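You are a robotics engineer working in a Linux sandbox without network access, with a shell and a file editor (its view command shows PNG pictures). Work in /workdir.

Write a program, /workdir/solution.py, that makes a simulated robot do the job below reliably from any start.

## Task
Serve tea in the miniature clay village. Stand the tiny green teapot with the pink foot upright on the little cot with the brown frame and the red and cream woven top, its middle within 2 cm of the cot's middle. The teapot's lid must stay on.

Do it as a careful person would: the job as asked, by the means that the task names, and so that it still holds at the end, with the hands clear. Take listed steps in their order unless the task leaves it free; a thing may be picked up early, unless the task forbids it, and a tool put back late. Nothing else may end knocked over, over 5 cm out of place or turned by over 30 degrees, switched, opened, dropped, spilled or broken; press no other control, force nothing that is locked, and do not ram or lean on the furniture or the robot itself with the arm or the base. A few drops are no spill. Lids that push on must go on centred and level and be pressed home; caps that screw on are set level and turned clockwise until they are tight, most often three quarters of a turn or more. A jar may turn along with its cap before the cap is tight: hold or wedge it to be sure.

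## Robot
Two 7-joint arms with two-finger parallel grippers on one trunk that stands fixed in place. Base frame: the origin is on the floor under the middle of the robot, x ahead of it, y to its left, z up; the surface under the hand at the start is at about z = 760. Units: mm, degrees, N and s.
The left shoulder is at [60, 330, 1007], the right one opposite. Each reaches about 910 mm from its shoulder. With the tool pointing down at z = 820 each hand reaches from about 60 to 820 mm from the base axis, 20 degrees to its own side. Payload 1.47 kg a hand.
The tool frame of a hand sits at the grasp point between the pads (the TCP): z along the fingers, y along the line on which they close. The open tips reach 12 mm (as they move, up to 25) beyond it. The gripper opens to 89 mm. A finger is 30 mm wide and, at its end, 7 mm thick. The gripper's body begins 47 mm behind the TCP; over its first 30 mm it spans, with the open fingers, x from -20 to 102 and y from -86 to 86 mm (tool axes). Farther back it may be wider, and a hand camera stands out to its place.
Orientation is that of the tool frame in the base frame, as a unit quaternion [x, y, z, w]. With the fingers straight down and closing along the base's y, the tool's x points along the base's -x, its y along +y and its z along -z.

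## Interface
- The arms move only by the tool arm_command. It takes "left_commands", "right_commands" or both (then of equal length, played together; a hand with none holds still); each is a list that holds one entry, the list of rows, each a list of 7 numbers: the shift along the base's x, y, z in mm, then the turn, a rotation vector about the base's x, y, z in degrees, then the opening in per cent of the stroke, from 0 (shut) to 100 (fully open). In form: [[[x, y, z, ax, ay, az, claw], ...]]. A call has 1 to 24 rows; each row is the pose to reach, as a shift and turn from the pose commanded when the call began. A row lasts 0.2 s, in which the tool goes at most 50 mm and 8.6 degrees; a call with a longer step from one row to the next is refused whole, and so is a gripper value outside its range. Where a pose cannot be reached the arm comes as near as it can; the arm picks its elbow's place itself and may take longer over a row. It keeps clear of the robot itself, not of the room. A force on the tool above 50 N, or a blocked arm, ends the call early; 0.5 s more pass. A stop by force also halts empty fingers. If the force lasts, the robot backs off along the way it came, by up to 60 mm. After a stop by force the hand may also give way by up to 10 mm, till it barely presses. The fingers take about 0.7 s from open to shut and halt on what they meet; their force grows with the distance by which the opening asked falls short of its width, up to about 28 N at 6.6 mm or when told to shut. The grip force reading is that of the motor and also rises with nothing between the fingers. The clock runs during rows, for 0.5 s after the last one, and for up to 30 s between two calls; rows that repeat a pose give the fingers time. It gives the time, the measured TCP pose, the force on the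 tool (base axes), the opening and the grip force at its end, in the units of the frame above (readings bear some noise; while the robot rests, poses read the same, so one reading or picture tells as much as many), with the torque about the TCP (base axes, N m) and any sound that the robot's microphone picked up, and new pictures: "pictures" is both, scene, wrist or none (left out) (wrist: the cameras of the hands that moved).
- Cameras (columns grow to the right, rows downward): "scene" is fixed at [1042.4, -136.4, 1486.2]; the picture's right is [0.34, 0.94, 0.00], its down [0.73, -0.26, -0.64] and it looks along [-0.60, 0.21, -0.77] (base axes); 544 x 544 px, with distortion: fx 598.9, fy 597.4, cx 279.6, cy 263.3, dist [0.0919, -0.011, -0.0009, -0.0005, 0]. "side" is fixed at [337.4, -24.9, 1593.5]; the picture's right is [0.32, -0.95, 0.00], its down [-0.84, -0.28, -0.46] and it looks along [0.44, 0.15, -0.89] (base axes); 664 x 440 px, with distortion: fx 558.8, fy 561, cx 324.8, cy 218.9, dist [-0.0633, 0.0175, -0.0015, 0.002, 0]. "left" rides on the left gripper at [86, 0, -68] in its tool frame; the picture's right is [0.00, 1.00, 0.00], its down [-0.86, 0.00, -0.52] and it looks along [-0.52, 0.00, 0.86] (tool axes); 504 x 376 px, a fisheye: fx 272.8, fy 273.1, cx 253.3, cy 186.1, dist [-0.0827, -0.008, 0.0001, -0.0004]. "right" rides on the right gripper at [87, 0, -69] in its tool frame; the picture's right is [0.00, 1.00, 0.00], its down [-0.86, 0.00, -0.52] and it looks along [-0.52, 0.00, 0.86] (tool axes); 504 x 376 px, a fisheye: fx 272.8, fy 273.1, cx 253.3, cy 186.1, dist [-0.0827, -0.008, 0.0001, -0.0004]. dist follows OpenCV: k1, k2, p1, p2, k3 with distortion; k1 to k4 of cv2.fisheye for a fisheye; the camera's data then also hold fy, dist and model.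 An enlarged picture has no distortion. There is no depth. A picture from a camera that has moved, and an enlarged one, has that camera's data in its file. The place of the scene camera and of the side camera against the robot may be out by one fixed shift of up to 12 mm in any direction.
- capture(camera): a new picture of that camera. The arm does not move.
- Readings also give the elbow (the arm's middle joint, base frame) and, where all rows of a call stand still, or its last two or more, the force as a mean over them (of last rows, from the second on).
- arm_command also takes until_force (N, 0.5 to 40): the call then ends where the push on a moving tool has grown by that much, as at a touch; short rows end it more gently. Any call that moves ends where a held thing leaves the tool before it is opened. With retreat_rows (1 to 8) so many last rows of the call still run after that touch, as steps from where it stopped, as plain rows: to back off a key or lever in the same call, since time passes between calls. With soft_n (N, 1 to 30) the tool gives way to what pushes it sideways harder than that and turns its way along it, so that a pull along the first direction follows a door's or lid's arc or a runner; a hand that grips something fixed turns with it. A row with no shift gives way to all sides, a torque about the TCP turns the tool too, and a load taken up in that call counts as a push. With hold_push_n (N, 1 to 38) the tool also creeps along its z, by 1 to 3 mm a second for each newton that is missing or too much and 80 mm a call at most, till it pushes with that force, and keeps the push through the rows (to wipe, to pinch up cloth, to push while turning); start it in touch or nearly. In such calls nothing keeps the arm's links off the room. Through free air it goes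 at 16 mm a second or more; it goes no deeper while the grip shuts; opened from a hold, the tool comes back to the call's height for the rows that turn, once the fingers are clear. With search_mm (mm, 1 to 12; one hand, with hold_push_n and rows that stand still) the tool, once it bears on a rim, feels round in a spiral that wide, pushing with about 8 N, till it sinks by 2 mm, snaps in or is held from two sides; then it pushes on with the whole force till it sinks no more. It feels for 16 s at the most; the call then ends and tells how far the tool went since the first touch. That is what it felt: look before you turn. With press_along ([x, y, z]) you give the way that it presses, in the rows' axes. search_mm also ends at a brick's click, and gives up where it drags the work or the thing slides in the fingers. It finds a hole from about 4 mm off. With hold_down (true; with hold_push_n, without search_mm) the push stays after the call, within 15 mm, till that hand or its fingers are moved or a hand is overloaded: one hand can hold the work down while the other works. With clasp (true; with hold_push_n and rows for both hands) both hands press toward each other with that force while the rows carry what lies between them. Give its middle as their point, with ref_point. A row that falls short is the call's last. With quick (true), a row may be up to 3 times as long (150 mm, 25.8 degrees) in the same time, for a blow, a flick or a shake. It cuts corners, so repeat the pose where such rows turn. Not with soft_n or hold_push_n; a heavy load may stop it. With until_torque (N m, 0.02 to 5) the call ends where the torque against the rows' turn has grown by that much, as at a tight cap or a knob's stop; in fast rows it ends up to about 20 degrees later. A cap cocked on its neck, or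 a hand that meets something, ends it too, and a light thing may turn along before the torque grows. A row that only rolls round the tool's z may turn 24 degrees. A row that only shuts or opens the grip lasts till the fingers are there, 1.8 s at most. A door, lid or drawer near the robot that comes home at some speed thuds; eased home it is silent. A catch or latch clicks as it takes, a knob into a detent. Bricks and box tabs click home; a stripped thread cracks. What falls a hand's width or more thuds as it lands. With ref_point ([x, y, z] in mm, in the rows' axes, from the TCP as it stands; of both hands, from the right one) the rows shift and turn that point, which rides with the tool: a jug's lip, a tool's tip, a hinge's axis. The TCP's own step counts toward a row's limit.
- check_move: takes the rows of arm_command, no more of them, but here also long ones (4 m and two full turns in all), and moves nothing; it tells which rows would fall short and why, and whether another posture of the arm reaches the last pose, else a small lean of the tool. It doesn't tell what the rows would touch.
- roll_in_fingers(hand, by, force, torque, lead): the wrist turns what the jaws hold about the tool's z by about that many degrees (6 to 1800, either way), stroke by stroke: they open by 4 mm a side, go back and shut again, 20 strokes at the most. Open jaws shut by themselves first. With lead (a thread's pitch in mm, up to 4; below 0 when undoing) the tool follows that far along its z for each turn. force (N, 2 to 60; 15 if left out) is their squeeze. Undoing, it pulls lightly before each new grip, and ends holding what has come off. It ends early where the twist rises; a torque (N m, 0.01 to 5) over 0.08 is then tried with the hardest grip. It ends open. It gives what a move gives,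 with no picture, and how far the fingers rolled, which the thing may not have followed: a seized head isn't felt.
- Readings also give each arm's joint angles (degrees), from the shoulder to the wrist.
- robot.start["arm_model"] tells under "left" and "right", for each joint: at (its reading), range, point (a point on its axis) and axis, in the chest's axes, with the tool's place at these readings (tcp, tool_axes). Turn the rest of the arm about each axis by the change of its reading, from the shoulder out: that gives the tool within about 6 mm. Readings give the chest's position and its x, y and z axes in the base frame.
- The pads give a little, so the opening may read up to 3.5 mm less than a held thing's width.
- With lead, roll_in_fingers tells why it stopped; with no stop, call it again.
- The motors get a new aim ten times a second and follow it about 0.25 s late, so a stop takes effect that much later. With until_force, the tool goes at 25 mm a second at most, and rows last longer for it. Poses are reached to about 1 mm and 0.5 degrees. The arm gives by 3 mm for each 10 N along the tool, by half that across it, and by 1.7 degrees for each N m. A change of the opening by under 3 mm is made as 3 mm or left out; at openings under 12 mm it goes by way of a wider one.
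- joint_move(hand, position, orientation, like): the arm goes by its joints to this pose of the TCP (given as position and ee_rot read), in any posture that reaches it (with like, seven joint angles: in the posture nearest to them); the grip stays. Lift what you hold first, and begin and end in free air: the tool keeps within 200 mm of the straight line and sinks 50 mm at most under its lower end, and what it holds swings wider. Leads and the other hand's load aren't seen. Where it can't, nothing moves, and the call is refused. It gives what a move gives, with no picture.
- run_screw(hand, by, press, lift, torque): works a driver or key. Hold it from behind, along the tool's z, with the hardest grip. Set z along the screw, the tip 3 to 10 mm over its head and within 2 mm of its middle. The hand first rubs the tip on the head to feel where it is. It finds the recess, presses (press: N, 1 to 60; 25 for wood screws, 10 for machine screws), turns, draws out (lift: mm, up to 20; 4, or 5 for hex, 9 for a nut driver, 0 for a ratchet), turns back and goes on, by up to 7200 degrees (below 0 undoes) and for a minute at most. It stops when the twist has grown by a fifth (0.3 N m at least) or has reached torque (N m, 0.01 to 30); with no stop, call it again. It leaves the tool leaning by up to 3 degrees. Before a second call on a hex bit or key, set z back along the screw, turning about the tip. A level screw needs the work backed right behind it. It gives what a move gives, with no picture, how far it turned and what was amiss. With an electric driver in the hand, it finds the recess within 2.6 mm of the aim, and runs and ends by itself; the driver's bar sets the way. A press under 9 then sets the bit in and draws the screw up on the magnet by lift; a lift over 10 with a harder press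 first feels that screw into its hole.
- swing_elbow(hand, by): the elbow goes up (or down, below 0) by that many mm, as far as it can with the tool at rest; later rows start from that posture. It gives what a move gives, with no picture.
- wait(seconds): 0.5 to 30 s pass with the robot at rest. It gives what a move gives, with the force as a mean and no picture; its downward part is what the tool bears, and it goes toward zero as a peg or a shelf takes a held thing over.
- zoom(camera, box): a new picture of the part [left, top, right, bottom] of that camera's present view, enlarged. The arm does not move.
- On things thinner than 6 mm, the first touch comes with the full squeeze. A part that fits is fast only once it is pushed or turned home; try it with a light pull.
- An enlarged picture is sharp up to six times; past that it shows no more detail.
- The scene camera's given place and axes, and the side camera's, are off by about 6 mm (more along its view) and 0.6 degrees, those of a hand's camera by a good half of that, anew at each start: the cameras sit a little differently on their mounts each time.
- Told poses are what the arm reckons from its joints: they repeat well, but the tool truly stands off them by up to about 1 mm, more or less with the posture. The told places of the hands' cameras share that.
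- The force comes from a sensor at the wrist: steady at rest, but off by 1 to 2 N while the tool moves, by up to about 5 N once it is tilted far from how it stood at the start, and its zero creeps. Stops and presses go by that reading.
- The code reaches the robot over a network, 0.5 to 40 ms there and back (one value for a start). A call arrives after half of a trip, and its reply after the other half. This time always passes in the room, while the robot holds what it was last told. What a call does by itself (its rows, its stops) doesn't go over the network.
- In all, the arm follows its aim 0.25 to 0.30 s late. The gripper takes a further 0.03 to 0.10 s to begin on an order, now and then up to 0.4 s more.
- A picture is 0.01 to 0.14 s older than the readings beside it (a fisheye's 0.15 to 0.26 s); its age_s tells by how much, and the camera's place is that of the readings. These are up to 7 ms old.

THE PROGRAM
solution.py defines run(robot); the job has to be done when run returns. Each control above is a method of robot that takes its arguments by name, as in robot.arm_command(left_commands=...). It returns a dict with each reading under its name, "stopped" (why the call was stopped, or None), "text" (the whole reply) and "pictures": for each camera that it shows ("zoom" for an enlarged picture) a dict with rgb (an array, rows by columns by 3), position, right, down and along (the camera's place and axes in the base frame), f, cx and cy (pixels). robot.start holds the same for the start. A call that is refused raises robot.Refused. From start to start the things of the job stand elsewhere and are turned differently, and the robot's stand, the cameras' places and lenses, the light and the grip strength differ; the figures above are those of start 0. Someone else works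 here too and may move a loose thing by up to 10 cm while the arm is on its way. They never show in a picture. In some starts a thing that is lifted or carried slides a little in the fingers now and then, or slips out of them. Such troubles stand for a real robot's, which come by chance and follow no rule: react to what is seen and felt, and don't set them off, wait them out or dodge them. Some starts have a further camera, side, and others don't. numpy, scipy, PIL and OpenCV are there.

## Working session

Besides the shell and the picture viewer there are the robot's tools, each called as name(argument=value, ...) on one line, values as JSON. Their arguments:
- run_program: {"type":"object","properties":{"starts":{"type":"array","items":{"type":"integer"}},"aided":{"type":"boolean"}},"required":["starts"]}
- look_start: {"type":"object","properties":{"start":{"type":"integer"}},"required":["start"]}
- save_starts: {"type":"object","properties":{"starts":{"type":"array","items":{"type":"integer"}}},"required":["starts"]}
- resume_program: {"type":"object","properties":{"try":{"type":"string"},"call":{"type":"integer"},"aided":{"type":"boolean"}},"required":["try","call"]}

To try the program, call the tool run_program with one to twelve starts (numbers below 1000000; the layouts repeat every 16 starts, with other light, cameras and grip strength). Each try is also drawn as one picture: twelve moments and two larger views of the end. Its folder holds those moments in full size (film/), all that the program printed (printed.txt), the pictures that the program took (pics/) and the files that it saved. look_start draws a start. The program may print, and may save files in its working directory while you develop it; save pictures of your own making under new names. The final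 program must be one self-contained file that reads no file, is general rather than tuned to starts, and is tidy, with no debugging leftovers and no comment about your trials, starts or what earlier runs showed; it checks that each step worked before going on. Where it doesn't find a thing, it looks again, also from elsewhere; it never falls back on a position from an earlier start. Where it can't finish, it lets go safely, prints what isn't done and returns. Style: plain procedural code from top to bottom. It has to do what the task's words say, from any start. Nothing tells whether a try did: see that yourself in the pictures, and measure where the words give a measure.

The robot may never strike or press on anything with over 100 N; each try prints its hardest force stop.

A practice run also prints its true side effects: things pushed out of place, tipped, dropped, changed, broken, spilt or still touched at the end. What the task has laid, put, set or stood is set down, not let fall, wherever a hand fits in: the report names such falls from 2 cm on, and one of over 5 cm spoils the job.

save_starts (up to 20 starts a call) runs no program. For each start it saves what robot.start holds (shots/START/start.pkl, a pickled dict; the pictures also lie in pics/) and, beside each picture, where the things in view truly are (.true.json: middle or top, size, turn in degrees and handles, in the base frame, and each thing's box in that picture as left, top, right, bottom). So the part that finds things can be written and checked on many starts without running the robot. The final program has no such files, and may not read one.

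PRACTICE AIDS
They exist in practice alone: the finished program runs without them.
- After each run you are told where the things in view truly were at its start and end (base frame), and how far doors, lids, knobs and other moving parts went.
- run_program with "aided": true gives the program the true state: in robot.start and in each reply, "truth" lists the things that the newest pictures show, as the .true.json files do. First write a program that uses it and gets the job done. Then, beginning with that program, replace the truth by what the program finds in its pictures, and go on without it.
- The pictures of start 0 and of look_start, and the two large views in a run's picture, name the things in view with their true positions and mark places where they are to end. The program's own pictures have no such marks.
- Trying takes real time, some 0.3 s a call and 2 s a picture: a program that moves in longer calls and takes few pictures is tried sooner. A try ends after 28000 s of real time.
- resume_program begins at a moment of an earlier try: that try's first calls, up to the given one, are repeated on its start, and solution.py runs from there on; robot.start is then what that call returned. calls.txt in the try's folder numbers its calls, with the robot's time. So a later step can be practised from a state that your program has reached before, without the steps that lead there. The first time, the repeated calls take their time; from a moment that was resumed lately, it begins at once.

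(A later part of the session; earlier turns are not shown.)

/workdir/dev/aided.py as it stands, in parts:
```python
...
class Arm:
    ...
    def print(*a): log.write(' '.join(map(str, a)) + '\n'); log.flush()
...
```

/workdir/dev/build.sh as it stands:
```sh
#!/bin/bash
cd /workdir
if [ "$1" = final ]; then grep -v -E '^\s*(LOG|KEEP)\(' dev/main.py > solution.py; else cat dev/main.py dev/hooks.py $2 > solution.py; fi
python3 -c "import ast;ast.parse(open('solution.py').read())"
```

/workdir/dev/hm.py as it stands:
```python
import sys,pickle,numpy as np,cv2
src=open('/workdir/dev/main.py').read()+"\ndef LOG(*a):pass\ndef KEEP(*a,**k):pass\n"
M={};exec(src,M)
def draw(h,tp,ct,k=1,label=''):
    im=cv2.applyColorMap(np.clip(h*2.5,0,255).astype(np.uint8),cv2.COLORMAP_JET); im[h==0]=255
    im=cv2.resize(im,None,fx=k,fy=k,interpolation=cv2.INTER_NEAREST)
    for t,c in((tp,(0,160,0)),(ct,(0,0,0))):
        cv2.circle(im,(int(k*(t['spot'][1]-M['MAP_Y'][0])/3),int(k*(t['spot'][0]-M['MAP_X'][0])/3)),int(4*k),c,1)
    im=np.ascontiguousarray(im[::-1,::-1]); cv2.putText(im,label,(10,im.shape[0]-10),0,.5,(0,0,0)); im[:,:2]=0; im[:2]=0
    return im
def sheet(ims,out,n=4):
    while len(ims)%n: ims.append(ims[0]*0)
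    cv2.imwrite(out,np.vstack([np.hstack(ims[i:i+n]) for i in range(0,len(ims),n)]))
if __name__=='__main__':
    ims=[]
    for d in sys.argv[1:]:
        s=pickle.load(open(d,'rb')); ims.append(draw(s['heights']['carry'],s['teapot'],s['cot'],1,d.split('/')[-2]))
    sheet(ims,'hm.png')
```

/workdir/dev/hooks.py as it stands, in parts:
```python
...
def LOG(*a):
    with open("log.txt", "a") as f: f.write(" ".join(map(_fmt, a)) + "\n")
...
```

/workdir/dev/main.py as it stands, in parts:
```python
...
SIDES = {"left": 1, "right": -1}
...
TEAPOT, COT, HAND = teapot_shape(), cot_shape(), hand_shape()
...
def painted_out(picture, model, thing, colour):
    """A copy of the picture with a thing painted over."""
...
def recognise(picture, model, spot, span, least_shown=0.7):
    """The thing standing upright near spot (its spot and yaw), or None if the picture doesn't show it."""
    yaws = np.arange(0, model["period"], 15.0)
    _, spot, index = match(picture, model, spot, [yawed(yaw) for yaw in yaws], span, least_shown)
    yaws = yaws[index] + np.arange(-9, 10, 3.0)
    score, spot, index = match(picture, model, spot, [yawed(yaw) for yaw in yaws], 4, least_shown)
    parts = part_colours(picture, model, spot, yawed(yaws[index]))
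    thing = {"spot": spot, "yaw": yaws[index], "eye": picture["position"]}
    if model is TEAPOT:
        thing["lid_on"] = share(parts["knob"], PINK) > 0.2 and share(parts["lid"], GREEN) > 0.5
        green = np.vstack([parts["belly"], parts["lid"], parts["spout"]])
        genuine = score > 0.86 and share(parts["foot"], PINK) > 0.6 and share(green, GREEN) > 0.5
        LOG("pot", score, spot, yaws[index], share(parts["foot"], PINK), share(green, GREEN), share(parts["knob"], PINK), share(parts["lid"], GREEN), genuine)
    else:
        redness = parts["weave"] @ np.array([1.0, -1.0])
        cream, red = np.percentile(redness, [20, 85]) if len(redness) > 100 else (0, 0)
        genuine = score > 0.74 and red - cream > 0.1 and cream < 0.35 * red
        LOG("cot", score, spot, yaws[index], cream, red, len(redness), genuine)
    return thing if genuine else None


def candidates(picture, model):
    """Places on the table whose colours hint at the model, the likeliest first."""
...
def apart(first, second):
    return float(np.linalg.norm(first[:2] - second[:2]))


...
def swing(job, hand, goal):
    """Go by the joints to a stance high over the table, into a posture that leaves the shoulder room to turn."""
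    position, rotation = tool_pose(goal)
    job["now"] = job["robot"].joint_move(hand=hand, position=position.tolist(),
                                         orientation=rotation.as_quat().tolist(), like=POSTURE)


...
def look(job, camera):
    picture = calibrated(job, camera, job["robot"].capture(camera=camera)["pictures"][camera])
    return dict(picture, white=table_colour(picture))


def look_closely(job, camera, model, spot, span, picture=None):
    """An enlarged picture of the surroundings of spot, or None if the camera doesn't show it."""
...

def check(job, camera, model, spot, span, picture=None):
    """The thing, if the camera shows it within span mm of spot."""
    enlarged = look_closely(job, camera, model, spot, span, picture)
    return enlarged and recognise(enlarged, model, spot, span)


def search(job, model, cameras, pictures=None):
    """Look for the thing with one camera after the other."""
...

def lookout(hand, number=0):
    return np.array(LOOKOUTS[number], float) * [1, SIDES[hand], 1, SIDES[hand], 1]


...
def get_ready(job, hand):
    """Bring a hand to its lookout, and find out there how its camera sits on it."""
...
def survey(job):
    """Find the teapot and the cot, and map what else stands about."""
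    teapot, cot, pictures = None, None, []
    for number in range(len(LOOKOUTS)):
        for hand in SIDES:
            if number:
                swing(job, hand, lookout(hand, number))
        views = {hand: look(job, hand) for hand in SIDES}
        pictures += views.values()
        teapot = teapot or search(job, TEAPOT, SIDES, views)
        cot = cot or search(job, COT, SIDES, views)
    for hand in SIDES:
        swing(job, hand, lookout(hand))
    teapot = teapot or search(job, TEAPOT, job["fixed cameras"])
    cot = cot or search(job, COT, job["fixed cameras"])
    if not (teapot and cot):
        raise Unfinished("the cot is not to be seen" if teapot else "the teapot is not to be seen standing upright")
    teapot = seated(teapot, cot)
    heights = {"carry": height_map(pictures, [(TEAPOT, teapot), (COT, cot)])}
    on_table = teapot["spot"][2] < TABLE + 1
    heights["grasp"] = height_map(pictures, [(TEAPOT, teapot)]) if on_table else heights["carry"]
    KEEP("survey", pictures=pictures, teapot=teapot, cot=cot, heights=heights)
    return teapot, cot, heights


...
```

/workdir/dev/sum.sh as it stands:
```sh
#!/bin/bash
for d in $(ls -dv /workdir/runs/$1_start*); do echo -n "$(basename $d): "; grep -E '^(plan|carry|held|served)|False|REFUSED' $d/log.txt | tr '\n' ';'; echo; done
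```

run_program(starts=[24,25,27,28,29,30,31,32,33,34,42,58])

```text
start 24: the program ran to its end; ended at 67 s after 53 calls; force stops 0; side effects: none; picture: runs/016_start24/film.png
truly, at the start (base frame, mm): clay teapot middle [804.0, 32.0, 771.0], turned -86.0 degrees; clay cot top [680.0, 284.0, 775.0], turned -90.0 degrees; clay charpai cot middle [680.0, 284.0, 770.0], turned -90.0 degrees; orange clay figurine middle [762.0, -83.0, 779.0], turned -90.0 degrees; clay teacup with pressed-on saucer middle [762.0, -204.0, 769.0], turned -78.0 degrees; clay ox middle [789.0, -77.0, 787.0], turned -90.0 degrees; clay teacup with pressed-on saucer middle [765.0, -236.0, 769.0], turned -128.0 degrees; small wooden tray middle [765.0, -235.0, 764.0], turned -90.0 degrees; sanding block middle [715.0, 660.0, 771.0], turned -78.0 degrees; pea of soft clay middle [829.0, 434.0, 772.0]; clay teacup with pressed-on saucer middle [762.0, -268.0, 770.0], turned -70.0 degrees; white work tile middle [825.0, 360.0, 763.0], turned -90.0 degrees; acrylic roller middle [835.0, 500.0, 772.0], turned 0.0 degrees; clay watermelon half middle [830.0, -86.0, 800.0], turned -90.0 degrees; pea of soft clay middle [843.0, 351.0, 771.0]; clay watermelon middle [834.0, -98.0, 804.0], turned -90.0 degrees
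truly, at the end (base frame, mm): clay teapot middle [680.0, 284.0, 787.0], turned -74.0 degrees; clay cot top [680.0, 284.0, 775.0], turned -90.0 degrees; clay teapot lid middle [679.0, 286.0, 801.0], turned -73.0 degrees; clay charpai cot middle [680.0, 284.0, 770.0], turned -90.0 degrees; white work tile middle [825.0, 360.0, 763.0], turned -90.0 degrees; pea of soft clay middle [843.0, 351.0, 771.0]; pea of soft clay middle [842.0, 286.0, 772.0]; pea of soft clay middle [829.0, 434.0, 772.0]; soft clay ball middle [874.0, 310.0, 779.0]; soft clay ball middle [890.0, 360.0, 778.0]; soft clay slab middle [875.0, 415.0, 771.0]; acrylic roller middle [835.0, 500.0, 772.0], turned 0.0 degrees; large ball stylus middle [821.0, 552.0, 764.0], turned -2.0 degrees; clay teacup with pressed-on saucer middle [762.0, -268.0, 770.0], turned -70.0 degrees; clay teacup with pressed-on saucer middle [762.0, -204.0, 769.0], turned -78.0 degrees; clay teacup with pressed-on saucer middle [765.0, -236.0, 769.0], turned -128.0 degrees
truly, parts that move: clay house door turns from 0 (shut) to 100 (open) degrees: 38 at the start, 38 to 38 on the way, 38 at the end
The teapot stands on the cot with its lid on.

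start 25: the program ran to its end; ended at 67 s after 54 calls; force stops 0; side effects: none; picture: runs/016_start25/film.png
truly, at the start (base frame, mm): clay teapot middle [754.0, -18.0, 771.0], turned -86.0 degrees; clay cot top [630.0, -115.0, 775.0], turned -90.0 degrees; clay charpai cot middle [630.0, -115.0, 770.0], turned -90.0 degrees; clay teapot lid middle [753.0, -16.0, 786.0], turned -86.0 degrees; clay teacup with pressed-on saucer middle [712.0, -254.0, 769.0], turned -78.0 degrees; clay teacup with pressed-on saucer middle [715.0, -286.0, 769.0], turned -128.0 degrees; clay teacup with pressed-on saucer middle [712.0, -318.0, 770.0], turned -70.0 degrees; small wooden tray middle [715.0, -285.0, 764.0], turned -90.0 degrees; orange clay figurine middle [712.0, -133.0, 779.0], turned -90.0 degrees; pea of soft clay middle [792.0, 236.0, 772.0]
truly, at the end (base frame, mm): clay teapot middle [632.0, -116.0, 787.0], turned -85.0 degrees; clay cot top [630.0, -115.0, 775.0], turned -90.0 degrees; clay teapot lid middle [631.0, -114.0, 801.0], turned -85.0 degrees; clay charpai cot middle [630.0, -115.0, 770.0], turned -90.0 degrees; orange clay figurine middle [712.0, -133.0, 779.0], turned -90.0 degrees; clay ox middle [739.0, -127.0, 787.0], turned -90.0 degrees; clay watermelon half middle [783.0, -126.0, 800.0], turned -90.0 degrees; clay watermelon half middle [780.0, -136.0, 800.0], turned -90.0 degrees; clay watermelon middle [784.0, -148.0, 804.0], turned -90.0 degrees; clay strawberry middle [798.0, -129.0, 801.0], turned -90.0 degrees; clay fruit cart middle [796.0, -139.0, 780.0], turned -90.0 degrees; clay apple middle [805.0, -137.0, 802.0], turned -90.0 degrees; clay orange middle [809.0, -128.0, 803.0], turned -90.0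 degrees; clay teacup with pressed-on saucer middle [712.0, -254.0, 769.0], turned -78.0 degrees; clay balloon seller figurine middle [844.0, -138.0, 807.0], turned -90.0 degrees; clay doll middle [844.0, 17.0, 784.0], turned -90.0 degrees
truly, parts that move: clay house door turns from 0 (shut) to 100 (open) degrees: 38 at the start, 38 to 38 on the way, 38 at the end
The teapot stands on the cot with its lid on.

start 27: the program ran to its end; ended at 195 s after 153 calls; force stops 0; side effects: none; picture: runs/016_start27/film.png
truly, at the start (base frame, mm): clay teapot middle [804.0, 32.0, 771.0], turned -86.0 degrees; clay cot top [572.0, 100.0, 775.0], turned -90.0 degrees; clay charpai cot middle [572.0, 100.0, 770.0], turned -90.0 degrees; orange clay figurine middle [762.0, -83.0, 779.0], turned -90.0 degrees; clay teacup with pressed-on saucer middle [762.0, -204.0, 769.0], turned -78.0 degrees; clay teacup with pressed-on saucer middle [765.0, -236.0, 769.0], turned -128.0 degrees; small wooden tray middle [765.0, -235.0, 764.0], turned -90.0 degrees; clay teacup with pressed-on saucer middle [762.0, -268.0, 770.0], turned -70.0 degrees; clay ox middle [789.0, -77.0, 787.0], turned -90.0 degrees; clay watermelon half middle [830.0, -86.0, 800.0], turned -90.0 degrees; clay watermelon middle [834.0, -98.0, 804.0], turned -90.0 degrees; white work tile middle [825.0, 360.0, 763.0], turned -90.0 degrees
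truly, at the end (base frame, mm): clay teapot middle [572.0, 100.0, 787.0], turned -67.0 degrees; clay cot top [572.0, 100.0, 775.0], turned -90.0 degrees; clay teapot lid middle [571.0, 101.0, 801.0], turned -67.0 degrees; clay charpai cot middle [572.0, 100.0, 770.0], turned -90.0 degrees; clay teacup with pressed-on saucer middle [762.0, -268.0, 770.0], turned -70.0 degrees; clay teacup with pressed-on saucer middle [762.0, -204.0, 769.0], turned -78.0 degrees; clay teacup with pressed-on saucer middle [765.0, -236.0, 769.0], turned -128.0 degrees; small wooden tray middle [765.0, -235.0, 764.0], turned -90.0 degrees; orange clay figurine middle [762.0, -83.0, 779.0], turned -90.0 degrees; clay plate middle [757.0, -368.0, 769.0], turned -90.0 degrees; pea of soft clay middle [842.0, 286.0, 772.0]; clay ox middle [789.0, -77.0, 787.0], turned -90.0 degrees; blue clay figurine middle [885.0, 84.0, 782.0], turned -90.0 degrees; clay plate middle [757.0, -402.0, 769.0], turned -90.0 degrees; clay cooking stove middle [793.0, -362.0, 774.0], turned -82.0 degrees; clay doll middle [894.0, 67.0, 784.0], turned -90.0 degrees
truly, parts that move: clay house door turns from 0 (shut) to 100 (open) degrees: 38 at the start, 38 to 38 on the way, 38 at the end
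The teapot stands on the cot with its lid on.

start 28: the program ran to its end; ended at 69 s after 54 calls; force stops 0; side effects: none; picture: runs/016_start28/film.png
truly, at the start (base frame, mm): clay teapot middle [754.0, -68.0, 771.0], turned -86.0 degrees; clay cot top [630.0, 82.0, 775.0], turned -90.0 degrees; orange clay figurine middle [712.0, -183.0, 779.0], turned -90.0 degrees; clay charpai cot middle [630.0, 82.0, 770.0], turned -90.0 degrees; clay ox middle [739.0, -177.0, 787.0], turned -90.0 degrees; clay teacup with pressed-on saucer middle [712.0, -304.0, 769.0], turned -78.0 degrees; clay teapot lid middle [753.0, -66.0, 786.0], turned -86.0 degrees; clay watermelon half middle [783.0, -176.0, 800.0], turned -90.0 degrees; clay watermelon middle [784.0, -198.0, 804.0], turned -90.0 degrees; clay teacup with pressed-on saucer middle [715.0, -336.0, 769.0], turned -128.0 degrees; small wooden tray middle [715.0, -335.0, 764.0], turned -90.0 degrees; clay strawberry middle [798.0, -179.0, 801.0], turned -90.0 degrees; clay fruit cart middle [796.0, -189.0, 780.0], turned -90.0 degrees; clay teacup with pressed-on saucer middle [712.0, -368.0, 770.0], turned -70.0 degrees
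truly, at the end (base frame, mm): clay teapot middle [631.0, 81.0, 787.0], turned -72.0 degrees; clay cot top [630.0, 82.0, 775.0], turned -90.0 degrees; clay teapot lid middle [630.0, 83.0, 801.0], turned -68.0 degrees; clay charpai cot middle [630.0, 82.0, 770.0], turned -90.0 degrees; pea of soft clay middle [792.0, 186.0, 772.0]; white work tile middle [775.0, 260.0, 763.0], turned -90.0 degrees; pea of soft clay middle [793.0, 251.0, 771.0]; soft clay ball middle [824.0, 211.0, 779.0]; orange clay figurine middle [712.0, -183.0, 779.0], turned -90.0 degrees; pink clay figurine middle [862.0, 50.0, 783.0], turned -90.0 degrees; blue clay figurine middle [835.0, -16.0, 782.0], turned -90.0 degrees; soft clay ball middle [840.0, 260.0, 778.0]; pea of soft clay middle [779.0, 334.0, 772.0]; clay teacup with pressed-on saucer middle [712.0, -304.0, 769.0], turned -78.0 degrees; clay ox middle [739.0, -177.0, 787.0], turned -90.0 degrees; clay doll middle [843.0, -33.0, 784.0], turned -90.0 degrees
truly, parts that move: fern frond turns from 0 (shut) to 30 (open) degrees: -0.1 at the start, -0.1 to -0.1 on the way, -0.1 at the end; clay house door turns from 0 (shut) to 100 (open) degrees: 38 at the start, 38 to 38 on the way, 38 at the end
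The teapot stands on the cot with its lid on.

start 29: the program ran to its end; ended at 68 s after 52 calls; force stops 0; side effects: none; picture: runs/016_start29/film.png
truly, at the start (base frame, mm): clay teapot middle [804.0, -68.0, 771.0], turned -86.0 degrees; clay cot top [564.0, 0.0, 775.0], turned -90.0 degrees; clay teacup with pressed-on saucer middle [762.0, -304.0, 769.0], turned -78.0 degrees; clay teacup with pressed-on saucer middle [765.0, -336.0, 769.0], turned -128.0 degrees; small wooden tray middle [765.0, -335.0, 764.0], turned -90.0 degrees; clay teacup with pressed-on saucer middle [762.0, -368.0, 770.0], turned -70.0 degrees; orange clay figurine middle [762.0, -183.0, 779.0], turned -90.0 degrees; clay ox middle [789.0, -177.0, 787.0], turned -90.0 degrees; clay charpai cot middle [564.0, 0.0, 770.0], turned -90.0 degrees; clay plate middle [757.0, -468.0, 769.0], turned -90.0 degrees; clay watermelon middle [834.0, -198.0, 804.0], turned -90.0 degrees; clay watermelon half middle [830.0, -186.0, 800.0], turned -90.0 degrees; clay watermelon half middle [833.0, -176.0, 800.0], turned -90.0 degrees; clay cooking stove middle [793.0, -462.0, 774.0], turned -82.0 degrees; clay strawberry middle [848.0, -179.0, 801.0], turned -90.0 degrees; clay plate middle [757.0, -502.0, 769.0], turned -90.0 degrees
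truly, at the end (base frame, mm): clay teapot middle [564.0, -1.0, 787.0], turned -92.0 degrees; clay cot top [564.0, 0.0, 775.0], turned -90.0 degrees; clay teapot lid middle [563.0, 2.0, 801.0], turned -92.0 degrees; clay charpai cot middle [564.0, 0.0, 770.0], turned -90.0 degrees; orange clay figurine middle [762.0, -183.0, 779.0], turned -90.0 degrees; clay teacup with pressed-on saucer middle [762.0, -304.0, 769.0], turned -78.0 degrees; clay ox middle [789.0, -177.0, 787.0], turned -90.0 degrees; clay teacup with pressed-on saucer middle [765.0, -336.0, 769.0], turned -128.0 degrees; small wooden tray middle [765.0, -335.0, 764.0], turned -90.0 degrees; clay teacup with pressed-on saucer middle [762.0, -368.0, 770.0], turned -70.0 degrees; pea of soft clay middle [842.0, 186.0, 772.0]; clay watermelon half middle [830.0, -186.0, 800.0], turned -90.0 degrees; clay watermelon middle [834.0, -198.0, 804.0], turned -90.0 degrees; clay watermelon half middle [833.0, -176.0, 800.0], turned -90.0 degrees; blue clay figurine middle [885.0, -16.0, 782.0], turned -90.0 degrees; clay strawberry middle [848.0, -179.0, 801.0], turned -90.0 degrees
truly, parts that move: clay house door turns from 0 (shut) to 100 (open) degrees: 38 at the start, 38 to 38 on the way, 38 at the end
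The teapot stands on the cot with its lid on.

start 30: the program ran to its end; ended at 65 s after 52 calls; force stops 0; side effects: none; picture: runs/016_start30/film.png
truly, at the start (base frame, mm): clay teapot middle [804.0, -18.0, 771.0], turned -86.0 degrees; clay cot top [680.0, -57.0, 775.0], turned -90.0 degrees; clay charpai cot middle [680.0, -57.0, 770.0], turned -90.0 degrees; orange clay figurine middle [762.0, -133.0, 779.0], turned -90.0 degrees; clay teacup with pressed-on saucer middle [762.0, -254.0, 769.0], turned -78.0 degrees
truly, at the end (base frame, mm): clay teapot middle [681.0, -56.0, 787.0], turned -87.0 degrees; clay cot top [680.0, -57.0, 775.0], turned -90.0 degrees; clay teapot lid middle [681.0, -54.0, 801.0], turned -87.0 degrees; clay charpai cot middle [680.0, -57.0, 770.0], turned -90.0 degrees; orange clay figurine middle [762.0, -133.0, 779.0], turned -90.0 degrees; clay ox middle [789.0, -127.0, 787.0], turned -90.0 degrees; clay watermelon half middle [833.0, -126.0, 800.0], turned -90.0 degrees; clay watermelon half middle [830.0, -136.0, 800.0], turned -90.0 degrees; clay watermelon middle [834.0, -148.0, 804.0], turned -90.0 degrees; clay strawberry middle [848.0, -129.0, 801.0], turned -90.0 degrees; clay fruit cart middle [846.0, -139.0, 780.0], turned -90.0 degrees; clay orange middle [859.0, -128.0, 803.0], turned -90.0 degrees; blue clay figurine middle [885.0, 34.0, 782.0], turned -90.0 degrees; clay apple middle [855.0, -137.0, 802.0], turned -90.0 degrees; clay doll middle [894.0, 17.0, 784.0], turned -90.0 degrees; clay house door middle [900.0, -53.0, 773.0], turned to 38.0 degrees (shut 0.0, open 100.0)
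truly, parts that move: clay house door turns from 0 (shut) to 100 (open) degrees: 38 at the start, 38 to 38 on the way, 38 at the end
The teapot stands on the cot with its lid on.

start 31: the program ran to its end; ended at 69 s after 53 calls; force stops 0; side effects: none; picture: runs/016_start31/film.png
truly, at the start (base frame, mm): clay teapot middle [804.0, -18.0, 771.0], turned -86.0 degrees; clay cot top [508.0, 50.0, 775.0], turned -90.0 degrees; clay charpai cot middle [508.0, 50.0, 770.0], turned -90.0 degrees; white work tile middle [825.0, 310.0, 763.0], turned -90.0 degrees; pea of soft clay middle [842.0, 236.0, 772.0]; orange clay figurine middle [762.0, -133.0, 779.0], turned -90.0 degrees; pea of soft clay middle [843.0, 301.0, 771.0]
truly, at the end (base frame, mm): clay teapot middle [508.0, 49.0, 787.0], turned -101.0 degrees; clay cot top [508.0, 50.0, 775.0], turned -90.0 degrees; clay teapot lid middle [508.0, 52.0, 801.0], turned -101.0 degrees; clay charpai cot middle [508.0, 50.0, 770.0], turned -90.0 degrees; clay teacup with pressed-on saucer middle [762.0, -254.0, 769.0], turned -78.0 degrees; clay teacup with pressed-on saucer middle [765.0, -286.0, 769.0], turned -128.0 degrees; orange clay figurine middle [762.0, -133.0, 779.0], turned -90.0 degrees; clay teacup with pressed-on saucer middle [762.0, -318.0, 770.0], turned -70.0 degrees; small wooden tray middle [765.0, -285.0, 764.0], turned -90.0 degrees; clay ox middle [789.0, -127.0, 787.0], turned -90.0 degrees; clay watermelon middle [834.0, -148.0, 804.0], turned -90.0 degrees; clay plate middle [757.0, -418.0, 769.0], turned -90.0 degrees; clay watermelon half middle [830.0, -136.0, 800.0], turned -90.0 degrees; clay watermelon half middle [833.0, -126.0, 800.0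], turned -90.0 degrees; clay strawberry middle [848.0, -129.0, 801.0], turned -90.0 degrees; clay cooking stove middle [793.0, -412.0, 774.0], turned -82.0 degrees
truly, parts that move: clay house door turns from 0 (shut) to 100 (open) degrees: 38 at the start, 38 to 38 on the way, 38 at the end
The teapot stands on the cot with its lid on.

start 32: the program ran to its end; ended at 67 s after 52 calls; force stops 0; side effects: none; picture: runs/016_start32/film.png
truly, at the start (base frame, mm): clay teapot middle [804.0, -18.0, 771.0], turned -86.0 degrees; clay cot top [680.0, 161.0, 775.0], turned -90.0 degrees; clay charpai cot middle [680.0, 161.0, 770.0], turned -90.0 degrees; orange clay figurine middle [762.0, -133.0, 779.0], turned -90.0 degrees; white work tile middle [825.0, 310.0, 763.0], turned -90.0 degrees; clay teacup with pressed-on saucer middle [762.0, -254.0, 769.0], turned -78.0 degrees; pea of soft clay middle [842.0, 236.0, 772.0]; clay ox middle [789.0, -127.0, 787.0], turned -90.0 degrees; clay teacup with pressed-on saucer middle [765.0, -286.0, 769.0], turned -128.0 degrees; small wooden tray middle [765.0, -285.0, 764.0], turned -90.0 degrees; clay teacup with pressed-on saucer middle [762.0, -318.0, 770.0], turned -70.0 degrees; soft clay ball middle [874.0, 260.0, 779.0]; clay watermelon half middle [830.0, -136.0, 800.0], turned -90.0 degrees; clay watermelon middle [834.0, -148.0, 804.0], turned -90.0 degrees; clay watermelon half middle [833.0, -126.0, 800.0], turned -90.0 degrees
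truly, at the end (base frame, mm): clay teapot middle [681.0, 160.0, 787.0], turned -80.0 degrees; clay cot top [680.0, 161.0, 775.0], turned -90.0 degrees; clay teapot lid middle [680.0, 163.0, 801.0], turned -80.0 degrees; clay charpai cot middle [680.0, 161.0, 770.0], turned -90.0 degrees; pea of soft clay middle [842.0, 236.0, 772.0]; white work tile middle [825.0, 310.0, 763.0], turned -90.0 degrees; pea of soft clay middle [843.0, 301.0, 771.0]; soft clay ball middle [874.0, 260.0, 779.0]; pea of soft clay middle [829.0, 384.0, 772.0]; soft clay ball middle [890.0, 310.0, 778.0]; soft clay slab middle [875.0, 365.0, 771.0]; pink clay figurine middle [912.0, 100.0, 783.0], turned -90.0 degrees; blue clay figurine middle [885.0, 34.0, 782.0], turned -90.0 degrees; clay teacup with pressed-on saucer middle [762.0, -254.0, 769.0], turned -78.0 degrees; clay doll middle [894.0, 17.0, 784.0], turned -90.0 degrees; clay teacup with pressed-on saucer middle [765.0, -286.0, 769.0], turned -128.0 degrees
truly, parts that move: clay house door turns from 0 (shut) to 100 (open) degrees: 38 at the start, 38 to 38 on the way, 38 at the end
The teapot stands on the cot with its lid on.

start 33: the program ran to its end; ended at 64 s after 52 calls; force stops 0; side effects: none; picture: runs/016_start33/film.png
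truly, at the start (base frame, mm): clay teapot middle [804.0, -18.0, 771.0], turned -86.0 degrees; clay cot top [680.0, -107.0, 775.0], turned -90.0 degrees; clay teacup with pressed-on saucer middle [762.0, -318.0, 770.0], turned -70.0 degrees; clay charpai cot middle [680.0, -107.0, 770.0], turned -90.0 degrees; clay teacup with pressed-on saucer middle [765.0, -286.0, 769.0], turned -128.0 degrees; clay teacup with pressed-on saucer middle [762.0, -254.0, 769.0], turned -78.0 degrees; small wooden tray middle [765.0, -285.0, 764.0], turned -90.0 degrees; clay plate middle [757.0, -418.0, 769.0], turned -90.0 degrees; clay plate middle [757.0, -452.0, 769.0], turned -90.0 degrees; orange clay figurine middle [762.0, -133.0, 779.0], turned -90.0 degrees; clay cooking stove middle [793.0, -412.0, 774.0], turned -82.0 degrees; clay flatbread middle [759.0, -490.0, 769.0], turned -90.0 degrees; clay griddle middle [797.0, -460.0, 770.0], turned -110.0 degrees; clay ox middle [789.0, -127.0, 787.0], turned -90.0 degrees; clay watermelon middle [834.0, -148.0, 804.0], turned -90.0 degrees; clay watermelon half middle [830.0, -136.0, 800.0], turned -90.0 degrees
truly, at the end (base frame, mm): clay teapot middle [681.0, -105.0, 787.0], turned -88.0 degrees; clay cot top [680.0, -107.0, 775.0], turned -90.0 degrees; clay teapot lid middle [681.0, -103.0, 801.0], turned -88.0 degrees; clay charpai cot middle [680.0, -107.0, 770.0], turned -90.0 degrees; orange clay figurine middle [762.0, -133.0, 779.0], turned -90.0 degrees; clay ox middle [789.0, -127.0, 787.0], turned -90.0 degrees; clay watermelon half middle [833.0, -126.0, 800.0], turned -90.0 degrees; clay watermelon half middle [830.0, -136.0, 800.0], turned -90.0 degrees; clay watermelon middle [834.0, -148.0, 804.0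], turned -90.0 degrees; clay strawberry middle [848.0, -129.0, 801.0], turned -90.0 degrees; clay fruit cart middle [846.0, -139.0, 780.0], turned -90.0 degrees; clay orange middle [859.0, -128.0, 803.0], turned -90.0 degrees; clay apple middle [855.0, -137.0, 802.0], turned -90.0 degrees; clay teacup with pressed-on saucer middle [762.0, -254.0, 769.0], turned -78.0 degrees; clay balloon seller figurine middle [894.0, -138.0, 807.0], turned -90.0 degrees; blue clay figurine middle [885.0, 34.0, 782.0], turned -90.0 degrees
truly, parts that move: clay house door turns from 0 (shut) to 100 (open) degrees: 38 at the start, 38 to 38 on the way, 38 at the end
The teapot stands on the cot with its lid on.

start 34: the program ran to its end; ended at 66 s after 52 calls; force stops 0; side effects: none; picture: runs/016_start34/film.png
truly, at the start (base frame, mm): clay teapot middle [804.0, -68.0, 771.0], turned -86.0 degrees; clay cot top [680.0, -90.0, 775.0], turned -90.0 degrees; clay charpai cot middle [680.0, -90.0, 770.0], turned -90.0 degrees
truly, at the end (base frame, mm): clay teapot middle [678.0, -91.0, 787.0], turned -105.0 degrees; clay cot top [680.0, -90.0, 775.0], turned -90.0 degrees; clay teapot lid middle [679.0, -89.0, 801.0], turned -99.0 degrees; clay charpai cot middle [680.0, -90.0, 770.0], turned -90.0 degrees; orange clay figurine middle [762.0, -183.0, 779.0], turned -90.0 degrees; clay ox middle [789.0, -177.0, 787.0], turned -90.0 degrees; clay watermelon half middle [833.0, -176.0, 800.0], turned -90.0 degrees; clay watermelon half middle [830.0, -186.0, 800.0], turned -90.0 degrees; blue clay figurine middle [885.0, -16.0, 782.0], turned -90.0 degrees; clay strawberry middle [848.0, -179.0, 801.0], turned -90.0 degrees; clay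 watermelon middle [834.0, -198.0, 804.0], turned -90.0 degrees; clay doll middle [893.0, -33.0, 784.0], turned -90.0 degrees; clay fruit cart middle [846.0, -189.0, 780.0], turned -90.0 degrees; clay orange middle [859.0, -178.0, 803.0], turned -90.0 degrees; clay apple middle [855.0, -187.0, 802.0], turned -90.0 degrees; clay house door middle [900.0, -103.0, 773.0], turned to 38.0 degrees (shut 0.0, open 100.0)
truly, parts that move: clay house door turns from 0 (shut) to 100 (open) degrees: 38 at the start, 38 to 38 on the way, 38 at the end
The teapot stands on the cot with its lid on.

start 42: the program ran to its end; ended at 67 s after 53 calls; force stops 0; side effects: none; picture: runs/016_start42/film.png
truly, at the start (base frame, mm): clay teapot middle [854.0, -68.0, 771.0], turned -86.0 degrees; clay cot top [730.0, 143.0, 775.0], turned -90.0 degrees; clay charpai cot middle [730.0, 143.0, 770.0], turned -90.0 degrees; orange clay figurine middle [812.0, -183.0, 779.0], turned -90.0 degrees; white work tile middle [875.0, 260.0, 763.0], turned -90.0 degrees; clay ox middle [839.0, -176.0, 787.0], turned -90.0 degrees
truly, at the end (base frame, mm): clay teapot middle [734.0, 141.0, 787.0], turned -77.0 degrees; clay cot top [730.0, 143.0, 775.0], turned -90.0 degrees; clay teapot lid middle [734.0, 143.0, 801.0], turned -77.0 degrees; clay charpai cot middle [730.0, 143.0, 770.0], turned -90.0 degrees; pea of soft clay middle [892.0, 186.0, 772.0]; blue clay figurine middle [935.0, -15.0, 782.0], turned -90.0 degrees; soft clay ball middle [924.0, 211.0, 779.0]; white work tile middle [875.0, 260.0, 763.0], turned -90.0 degrees; pink clay figurine middle [962.0, 50.0, 783.0], turned -90.0 degrees; clay doll middle [944.0, -33.0, 784.0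], turned -90.0 degrees; soft clay ball middle [940.0, 260.0, 778.0]; clay rose middle [981.0, 17.0, 776.0], turned -90.0 degrees; orange clay figurine middle [812.0, -183.0, 779.0], turned -90.0 degrees; clay ox middle [839.0, -176.0, 787.0], turned -90.0 degrees; yellow clay bench middle [993.0, 10.0, 783.0], turned -90.0 degrees; pea of soft clay middle [879.0, 334.0, 772.0]
truly, parts that move: clay house door turns from 0 (shut) to 100 (open) degrees: 38 at the start, 38 to 38 on the way, 38 at the end
The teapot stands on the cot with its lid on.

start 58: the program ran to its end; ended at 70 s after 52 calls; force stops 0; side effects: none; picture: runs/016_start58/film.png
truly, at the start (base frame, mm): clay teapot middle [854.0, -68.0, 771.0], turned -86.0 degrees; clay cot top [730.0, 143.0, 775.0], turned -90.0 degrees; clay charpai cot middle [730.0, 143.0, 770.0], turned -90.0 degrees; orange clay figurine middle [812.0, -183.0, 779.0], turned -90.0 degrees
truly, at the end (base frame, mm): clay teapot middle [730.0, 143.0, 787.0], turned -95.0 degrees; clay cot top [730.0, 143.0, 775.0], turned -90.0 degrees; clay teapot lid middle [730.0, 146.0, 801.0], turned -97.0 degrees; clay charpai cot middle [730.0, 143.0, 770.0], turned -90.0 degrees; pea of soft clay middle [892.0, 186.0, 772.0]; white work tile middle [875.0, 260.0, 763.0], turned -90.0 degrees; pea of soft clay middle [893.0, 251.0, 771.0]; soft clay ball middle [924.0, 210.0, 779.0]; pea of soft clay middle [879.0, 334.0, 772.0]; soft clay ball middle [940.0, 260.0, 778.0]; soft clay slab middle [925.0, 315.0, 771.0]; acrylic roller middle [885.0, 400.0, 772.0], turned 0.0 degrees; pink clay figurine middle [962.0, 50.0, 783.0], turned -90.0 degrees; blue clay figurine middle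 [935.0, -16.0, 782.0], turned -90.0 degrees; large ball stylus middle [871.0, 452.0, 764.0], turned -2.0 degrees; clay doll middle [943.0, -33.0, 784.0], turned -90.0 degrees
truly, parts that move: clay house door turns from 0 (shut) to 100 (open) degrees: 38 at the start, 38 to 38 on the way, 38 at the end
The teapot stands on the cot with its lid on.
```

```bash
cd /workdir && dev/sum.sh 016 | cut -c1-330; sed -n '/^plan/,$p' runs/016_start27/log.txt | grep -v -E 'capture|joint_move|zoom|shift' | sed -E 's/J \[.*elb [0-9]+//' | cut -c1-130 | head -48; grep joint_move runs/016_start42/log.txt | sed -E 's/F \[[^]]*\]//' | cut -c1-125
```

```text
016_start24: plan 1.75 left -66.61 44 0.00 30.43;carry 0.00;held 0.90 [0.4,-0.4,0.0] 339.65 0.00;served 2.01;
016_start25: plan 1.06 left -71.49 44 0.00 55.47;carry 0.00;held 0.92 [0.0,0.0,0.0] 344.65 0.00;served 1.45;
016_start27: cot 0.85 [869.5,411.5,760.0] 99.00 0.17 0.18 1608 False;plan 9.60 left -66.98 44 0.00 33.13;carry 0.00;cot 0.85 [869.5,411.5,760.0] 102.00 0.17 0.17 1605 False;plan 8.31 left -55.86 44 0.00 175.68;carry 0.00;cot 0.86 [869.5,411.5,760.0] 99.00 0.17 0.18 1608 False;cot 0.73 [763.2,-247.9,760.0] 90.00 -0.02 0.35 1259 F
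016_start28: plan 1.22 left -74.66 48 0.00 34.85;carry 0.00;held 0.90 [0.4,-0.4,0.0] 360.71 0.00;served 1.67;
016_start29: plan 2.29 left -67.26 52 0.00 17.48;carry 0.00;held 0.86 [0.4,-0.8,0.0] 339.76 0.00;served 2.20;
016_start30: plan 1.45 left -69.84 48 0.00 18.21;carry 0.00;held 0.90 [-0.8,0.4,0.0] 342.92 0.00;served 3.16;
016_start31: plan 2.32 left -58.07 48 0.00 39.38;carry 0.00;held 0.91 [0.0,0.0,0.0] 331.28 0.00;served 1.68;
016_start32: plan 1.59 left -66.83 48 0.00 23.56;carry 0.00;held 0.91 [0.4,0.0,0.0] 339.73 0.00;served 1.68;
016_start33: plan 1.20 left -69.87 48 0.00 19.93;carry 0.00;held 0.90 [0.0,0.0,0.0] 342.86 0.00;served 4.00;
016_start34: plan 1.97 left -63.88 52 0.00 19.86;carry 0.00;held 0.90 [0.0,-0.8,0.0] 326.92 0.00;served 2.60;
016_start42: plan 5.19 right 54.63 48 0.00 20.86;carry 6.47;held 0.92 [-0.0,-0.4,0.0] 218.57 -6.00;served 2.81;
016_start58: plan 10.24 left -38.64 60 0.00 7.04;carry 0.00;held 0.91 [-1.6,0.4,0.0] 138.73 0.00;served 2.77;
plan 9.60 left -66.98 44 0.00 33.13
#26 arm_command left 37.30 [779.9,77.7,880.4,-67.2,44.0] w 36.80 F [-0.2, 0.4, -0.2]   
pot 0.96 [801.1,32.4,760.0] 273.00 0.88 0.85 0.86 0.88 True
#29 arm_command left 39.50 [795.4,46.5,801.9,-67.1,43.9] w 36.80 F [-0.2, 0.3, -0.1]   
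pot 0.96 [801.6,32.2,760.0] 273.00 0.88 0.88 0.86 0.92 True
#32 arm_command left 41.40 [801.3,31.9,788.0,-66.9,43.9] w 36.80 F [-0.2, 0.1, -0.3]   
pot 0.96 [802.0,31.4,760.0] 273.00 0.88 0.86 0.86 0.91 True
#35 arm_command left 43.50 [802.6,31.3,759.7,-67.1,43.9] w 36.80 F [-0.2, 0.2, 0.0]   
pot 0.95 [802.5,32.1,760.0] 273.00 0.93 0.86 0.82 0.87 True
#38 arm_command left 45.00 [801.9,32.4,760.0,-66.8,44.1] w 36.80 F [-0.2, 0.2, -0.2]   
#39 arm_command left 47.30 [802.2,32.6,760.4,-66.7,44.3] w 17.90 F [-0.3, 0.3, 0.0]   
carry 0.00
#40 arm_command left 49.30 [802.1,32.4,786.9,-66.7,44.3] w 17.90 F [-0.3, 0.2, -0.3]   
#41 arm_command left 53.70 [661.8,0.2,787.2,-28.8,44.2] w 17.60 F [-0.6, 0.5, -0.4]   
#42 arm_command left 59.00 [661.6,0.2,763.2,-28.8,44.2] w 17.60 F [-0.5, 0.5, 0.0]   
#43 arm_command left 60.80 [661.8,-0.2,760.1,-28.8,44.2] w 17.60 F [-0.3, 0.6, 0.4]   stopped in row 6 (left hand): the force on t
#44 arm_command left 62.00 [661.2,0.2,759.8,-28.8,44.2] w 17.60 F [-0.5, 0.7, 0.8]   stopped in row 3 (left hand): the force on th
#45 arm_command left 63.90 [661.0,0.2,759.5,-28.8,44.2] w 37.60 F [-0.6, 0.7, -0.2]   
#46 arm_command left 66.10 [661.7,0.2,804.9,-28.8,44.2] w 37.60 F [-0.7, 0.5, -0.1]   
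#47 arm_command left 68.30 [661.4,-0.2,880.4,-29.0,44.2] w 37.60 F [-0.5, 0.4, -0.1]   
#48 arm_command left 71.30 [559.8,230.5,984.6,-35.1,65.9] w 37.60 F [-0.7, 0.8, -0.2]   
#50 arm_command left 74.00 [559.8,230.0,985.2,-34.5,66.1] w 37.60 F [-0.6, 0.8, -0.2]   
#53 arm_command right 76.00 [559.7,-230.1,984.7,35.1,65.9] w 37.60 F [-1.0, 4.8, 1.3]   
#55 arm_command right 77.40 [560.0,-179.7,984.7,35.1,65.9] w 37.60 F [-0.9, 5.1, 1.1]   
pot 0.97 [658.2,0.4,760.0] 123.00 0.96 0.88 0.72 0.91 True
cot 0.85 [869.5,411.5,760.0] 102.00 0.17 0.17 1605 False
cot 0.77 [858.0,-98.0,760.0] 162.00 0.03 0.14 1367 True
plan 8.31 left -55.86 44 0.00 175.68
#76 arm_command left 100.70 [630.2,41.8,879.5,-55.6,43.8] w 37.60 F [-0.2, 0.3, -0.1]   
pot 0.95 [659.3,0.2,760.0] 306.00 0.87 0.87 0.76 0.90 True
#79 arm_command left 102.80 [650.8,12.9,802.8,-55.7,43.9] w 37.60 F [-0.4, 0.3, -0.1]   
pot 0.95 [660.1,-0.3,760.0] 306.00 0.87 0.88 0.81 0.92 True
#82 arm_command left 104.70 [660.4,0.1,788.2,-56.0,43.9] w 37.60 F [-0.2, 0.2, 0.1]   
pot 0.94 [660.3,-0.6,760.0] 306.00 0.86 0.86 0.76 0.91 True
#85 arm_command left 107.00 [660.0,-1.3,759.4,-56.0,44.2] w 37.60 F [-0.2, 0.2, -0.1]   
pot 0.95 [660.7,0.2,760.0] 306.00 0.90 0.85 0.76 0.88 True
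#88 arm_command left 108.50 [661.1,0.6,760.0,-55.8,44.1] w 37.60 F [-0.3, 0.3, -0.2]   
#89 arm_command left 110.70 [661.1,0.6,760.0,-55.8,44.1] w 17.90 F [-0.3, 0.3, 0.0]   
carry 0.00
#90 arm_command left 112.60 [660.9,0.5,787.3,-55.9,44.1] w 17.90 F [-0.3, 0.0, -0.1]   
#91 arm_command left 116.00 [661.3,0.3,787.0,-28.7,44.0] w 17.90 F [-0.5, 0.3, -0.1]   
#92 arm_command left 121.40 [660.9,0.0,763.0,-28.7,44.0] w 17.90 F [-0.5, 0.3, -0.2]   
#93 arm_command left 123.20 [661.0,-0.2,759.6,-28.7,44.0] w 17.90 F [-0.4, 0.5, 0.5]   stopped in row 6 (left hand): the force on 
#94 arm_command left 124.40 [661.1,-0.2,759.6,-28.7,44.0] w 17.90 F [-0.4, 0.4, 0.6]   stopped in row 3 (left hand): the force on 
#95 arm_command left 126.80 [661.0,-0.1,759.3,-28.7,44.0] w 37.20 F [-0.4, 0.5, 0.0]   
#96 arm_command left 128.90 [661.3,0.2,804.5,-28.7,43.9] w 37.20 F [-0.5, 0.3, -0.3]   
#97 arm_command left 131.10 [660.9,-0.2,880.0,-28.7,44.0] w 37.20 F [-0.5, 0.5, -0.2]   
#98 arm_command left 134.20 [559.9,230.1,984.9,-35.4,66.1] w 37.20 F [-0.6, 0.8, -0.3]   
#1 joint_move left 4.70 [559.8,230.1,985.1,-35.1,66.0] w 88.80  J [-98, 50, 114, 153, 39, -18, -81] elb 1209  
#4 joint_move right 10.10 [559.5,-230.2,985.6,35.8,66.0] w 88.80  J [-98, 50, 114, 153, 39, -18, -82] elb 1210  
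#11 joint_move left 15.90 [560.0,149.9,919.8,-15.4,67.9] w 37.60  J [-40, 32, 75, 153, 28, -63, -38] elb 1247  
#12 joint_move right 17.80 [559.7,-150.4,920.0,14.8,68.1] w 37.00  J [-40, 31, 74, 153, 27, -63, -37] elb 1251  
#15 joint_move left 20.10 [700.3,140.3,970.6,-35.0,45.2] w 37.60  J [-21, 16, 39, 112, 23, 12, -43] elb 1276  
#16 joint_move right 22.50 [700.1,-140.2,969.9,35.3,45.2] w 37.00  J [-20, 16, 39, 112, 23, 12, -43] elb 1276  
#19 joint_move left 24.20 [719.7,269.5,950.2,-60.0,59.9] w 37.60  J [-62, 47, 70, 102, 20, 33, -86] elb 1191  
#20 joint_move right 25.80 [719.5,-269.5,950.4,59.7,60.0] w 37.00  J [-62, 47, 69, 102, 22, 33, -87] elb 1192  
#23 joint_move left 27.80 [559.5,230.3,984.9,-34.9,66.0] w 37.60  J [-97, 51, 114, 153, 43, -19, -85] elb 1206  
#24 joint_move right 29.80 [559.9,-229.7,985.1,34.4,66.0] w 37.00  J [-97, 51, 114, 152, 43, -18, -86] elb 1206  
```

```bash
cd /workdir && python3 - <<'E'
import glob,re,numpy as np
T=[];F=[];P=[];PF=[]
cots=[(680,161),(680,-107),(680,-90),(680,24),(680,-7),(680,20),(680,294),(492,50),(680,284),(630,-115),(730,143),(572,100),(630,82),(564,0),(680,-57),(508,50)]
for f in glob.glob('runs/01[0-6]_start*/log.txt'):
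    st=int(re.search(r'start(\d+)',f).group(1))
    for l in open(f):
        w=l.split()
        if w[0]=='cot':
            p=np.array(eval(w[2])); row=(float(w[1]),float(w[4]),float(w[5]),int(w[6]),st,p[0],p[1],w[7])
            (T if np.hypot(*(p[:2]-cots[st%16]))<25 else F).append(row)
        if w[0]=='pot':
            (P if w[-1]=='True' else PF).append([float(w[1])]+[float(x) for x in w[4:8]])
t=np.array([r[:4] for r in T])
for name,m in (('whole',t[:,3]>1400),('part',t[:,3]<=1400)):
    print(name,m.sum(),'score',np.percentile(t[m,0],[0,5,50]),'cream',np.percentile(t[m,1],[50,100]),'red-cream',np.percentile(t[m,2]-t[m,1],[0,5,50]))
print(F)
print(len(P),np.min(P,0),PF)
E
python3 dev/hm.py runs/016_start58/survey1.pkl runs/016_start42/survey1.pkl runs/015_start26/survey1.pkl runs/016_start31/survey1.pkl; python3 -c "
import cv2; im=cv2.imread('/workdir/hm.png'); im=cv2.resize(im[:110],None,fx=2,fy=2,interpolation=0); cv2.imwrite('/workdir/hm.png',__import__('numpy').vstack([im[:,:1280],im[:,1280:]]))"
```

```text
whole 97 score [0.85  0.938 0.95 ] cream [-0.04 -0.03] red-cream [0.25  0.316 0.35 ]
part 76 score [0.85 0.9  0.93] cream [-0.03 -0.02] red-cream [0.23 0.3  0.37]
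[(0.85, 0.17, 0.18, 1608, 27, np.float64(869.5), np.float64(411.5), 'False'), (0.77, 0.02, 0.14, 1368, 27, np.float64(858.0), np.float64(-98.2), 'True'), (0.85, 0.17, 0.17, 1605, 27, np.float64(869.5), np.float64(411.5), 'False'), (0.77, 0.03, 0.14, 1367, 27, np.float64(858.0), np.float64(-98.0), 'True'), (0.86, 0.17, 0.18, 1608, 27, np.float64(869.5), np.float64(411.5), 'False'), (0.73, -0.02, 0.35, 1259, 27, np.float64(763.2), np.float64(-247.9), 'False'), (0.73, -0.02, 0.22, 1240, 27, np.float64(756.9), np.float64(-264.4), 'False')]
301 [0.92 0.83 0.77 0.62 0.84] []
```

View /workdir/hm.png

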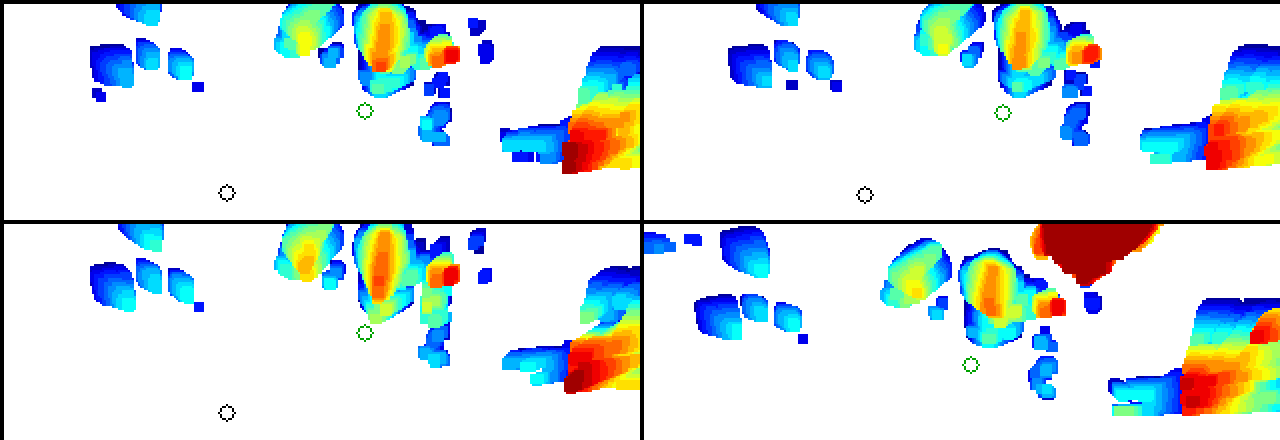

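```bash
cd /workdir && cat > dev/ed.py <<'E'
s=open('/workdir/dev/main.py').read()
def sub(a,b):
    global s
    assert s.count(a)==1,(a,s.count(a))
    s=s.replace(a,b)
def cut(a,b,new):
    global s
    i=s.index(a); j=s.index(b,i); s=s[:i]+new+s[j:]
def save(): open('/workdir/dev/main.py','w').write(s)
E
python3 - <<'E'
import sys; sys.path.insert(0,'dev')
from ed import *
sub('score > 0.74 and red - cream > 0.1 and cream < 0.35 * red','score > 0.82 and red - cream > 0.17 and cream < 0.3 * red')
sub('"yaw": yaws[index], "eye": picture["position"]}','"yaw": yaws[index], "score": score, "eye": picture["position"]}')
cut('def check(','def lookout(','''def check(job, camera, model, spot, span, picture=None, teapot=None):
    """The thing, if the camera shows it within span mm of spot; a teapot that stands there is left out."""
    enlarged = look_closely(job, camera, model, spot, span, picture)
    if enlarged and teapot and apart(teapot["spot"], spot) < 45:
        teapot = recognise(enlarged, TEAPOT, teapot["spot"], 24) or teapot
        return recognise(painted_out(enlarged, TEAPOT, teapot, (0, 0, 0)), model, spot, span, 0.3)
    return enlarged and recognise(enlarged, model, spot, span)


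def search(job, model, cameras, pictures=None, teapot=None):
    """Look for the thing with one camera after the other, till one shows it beyond doubt."""
    for camera in cameras:
        picture = pictures[camera] if pictures else look(job, camera)
        for spot in candidates(picture, model)[:3]:
            thing = check(job, camera, model, spot, 12, picture, teapot)
            if thing and thing["score"] > 0.89:
                return thing
    return None


''')
sub('search(job, COT, SIDES, views)','search(job, COT, SIDES, views, teapot)')
sub('search(job, COT, job["fixed cameras"])\n    if','search(job, COT, job["fixed cameras"], None, teapot)\n    if')
save()
E
cat > dev/x_false.py <<'E'
def _run(robot):
    job = {"robot": robot, "now": robot.start, "claw": dict.fromkeys(SIDES, 100.0), "shift": {}, "tried": [],
           "fixed cameras": [name for name in ("scene", "side") if name in robot.start["pictures"]]}
    for hand in SIDES:
        get_ready(job, hand)
    def probe(camera, tag):
        picture = look(job, camera)
        for model in (TEAPOT, COT):
            for k, spot in enumerate(candidates(picture, model)[:4]):
                LOG("probe", tag, camera, k)
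                check(job, camera, model, spot, 12, picture)
    for camera in job["fixed cameras"]:
        probe(camera, "F")
    for number in range(4):
        for hand in SIDES:
            swing(job, hand, lookout(hand, number))
        for hand in SIDES:
            probe(hand, number)
E
dev/build.sh dev dev/x_false.py
```

```text
(no output)
```

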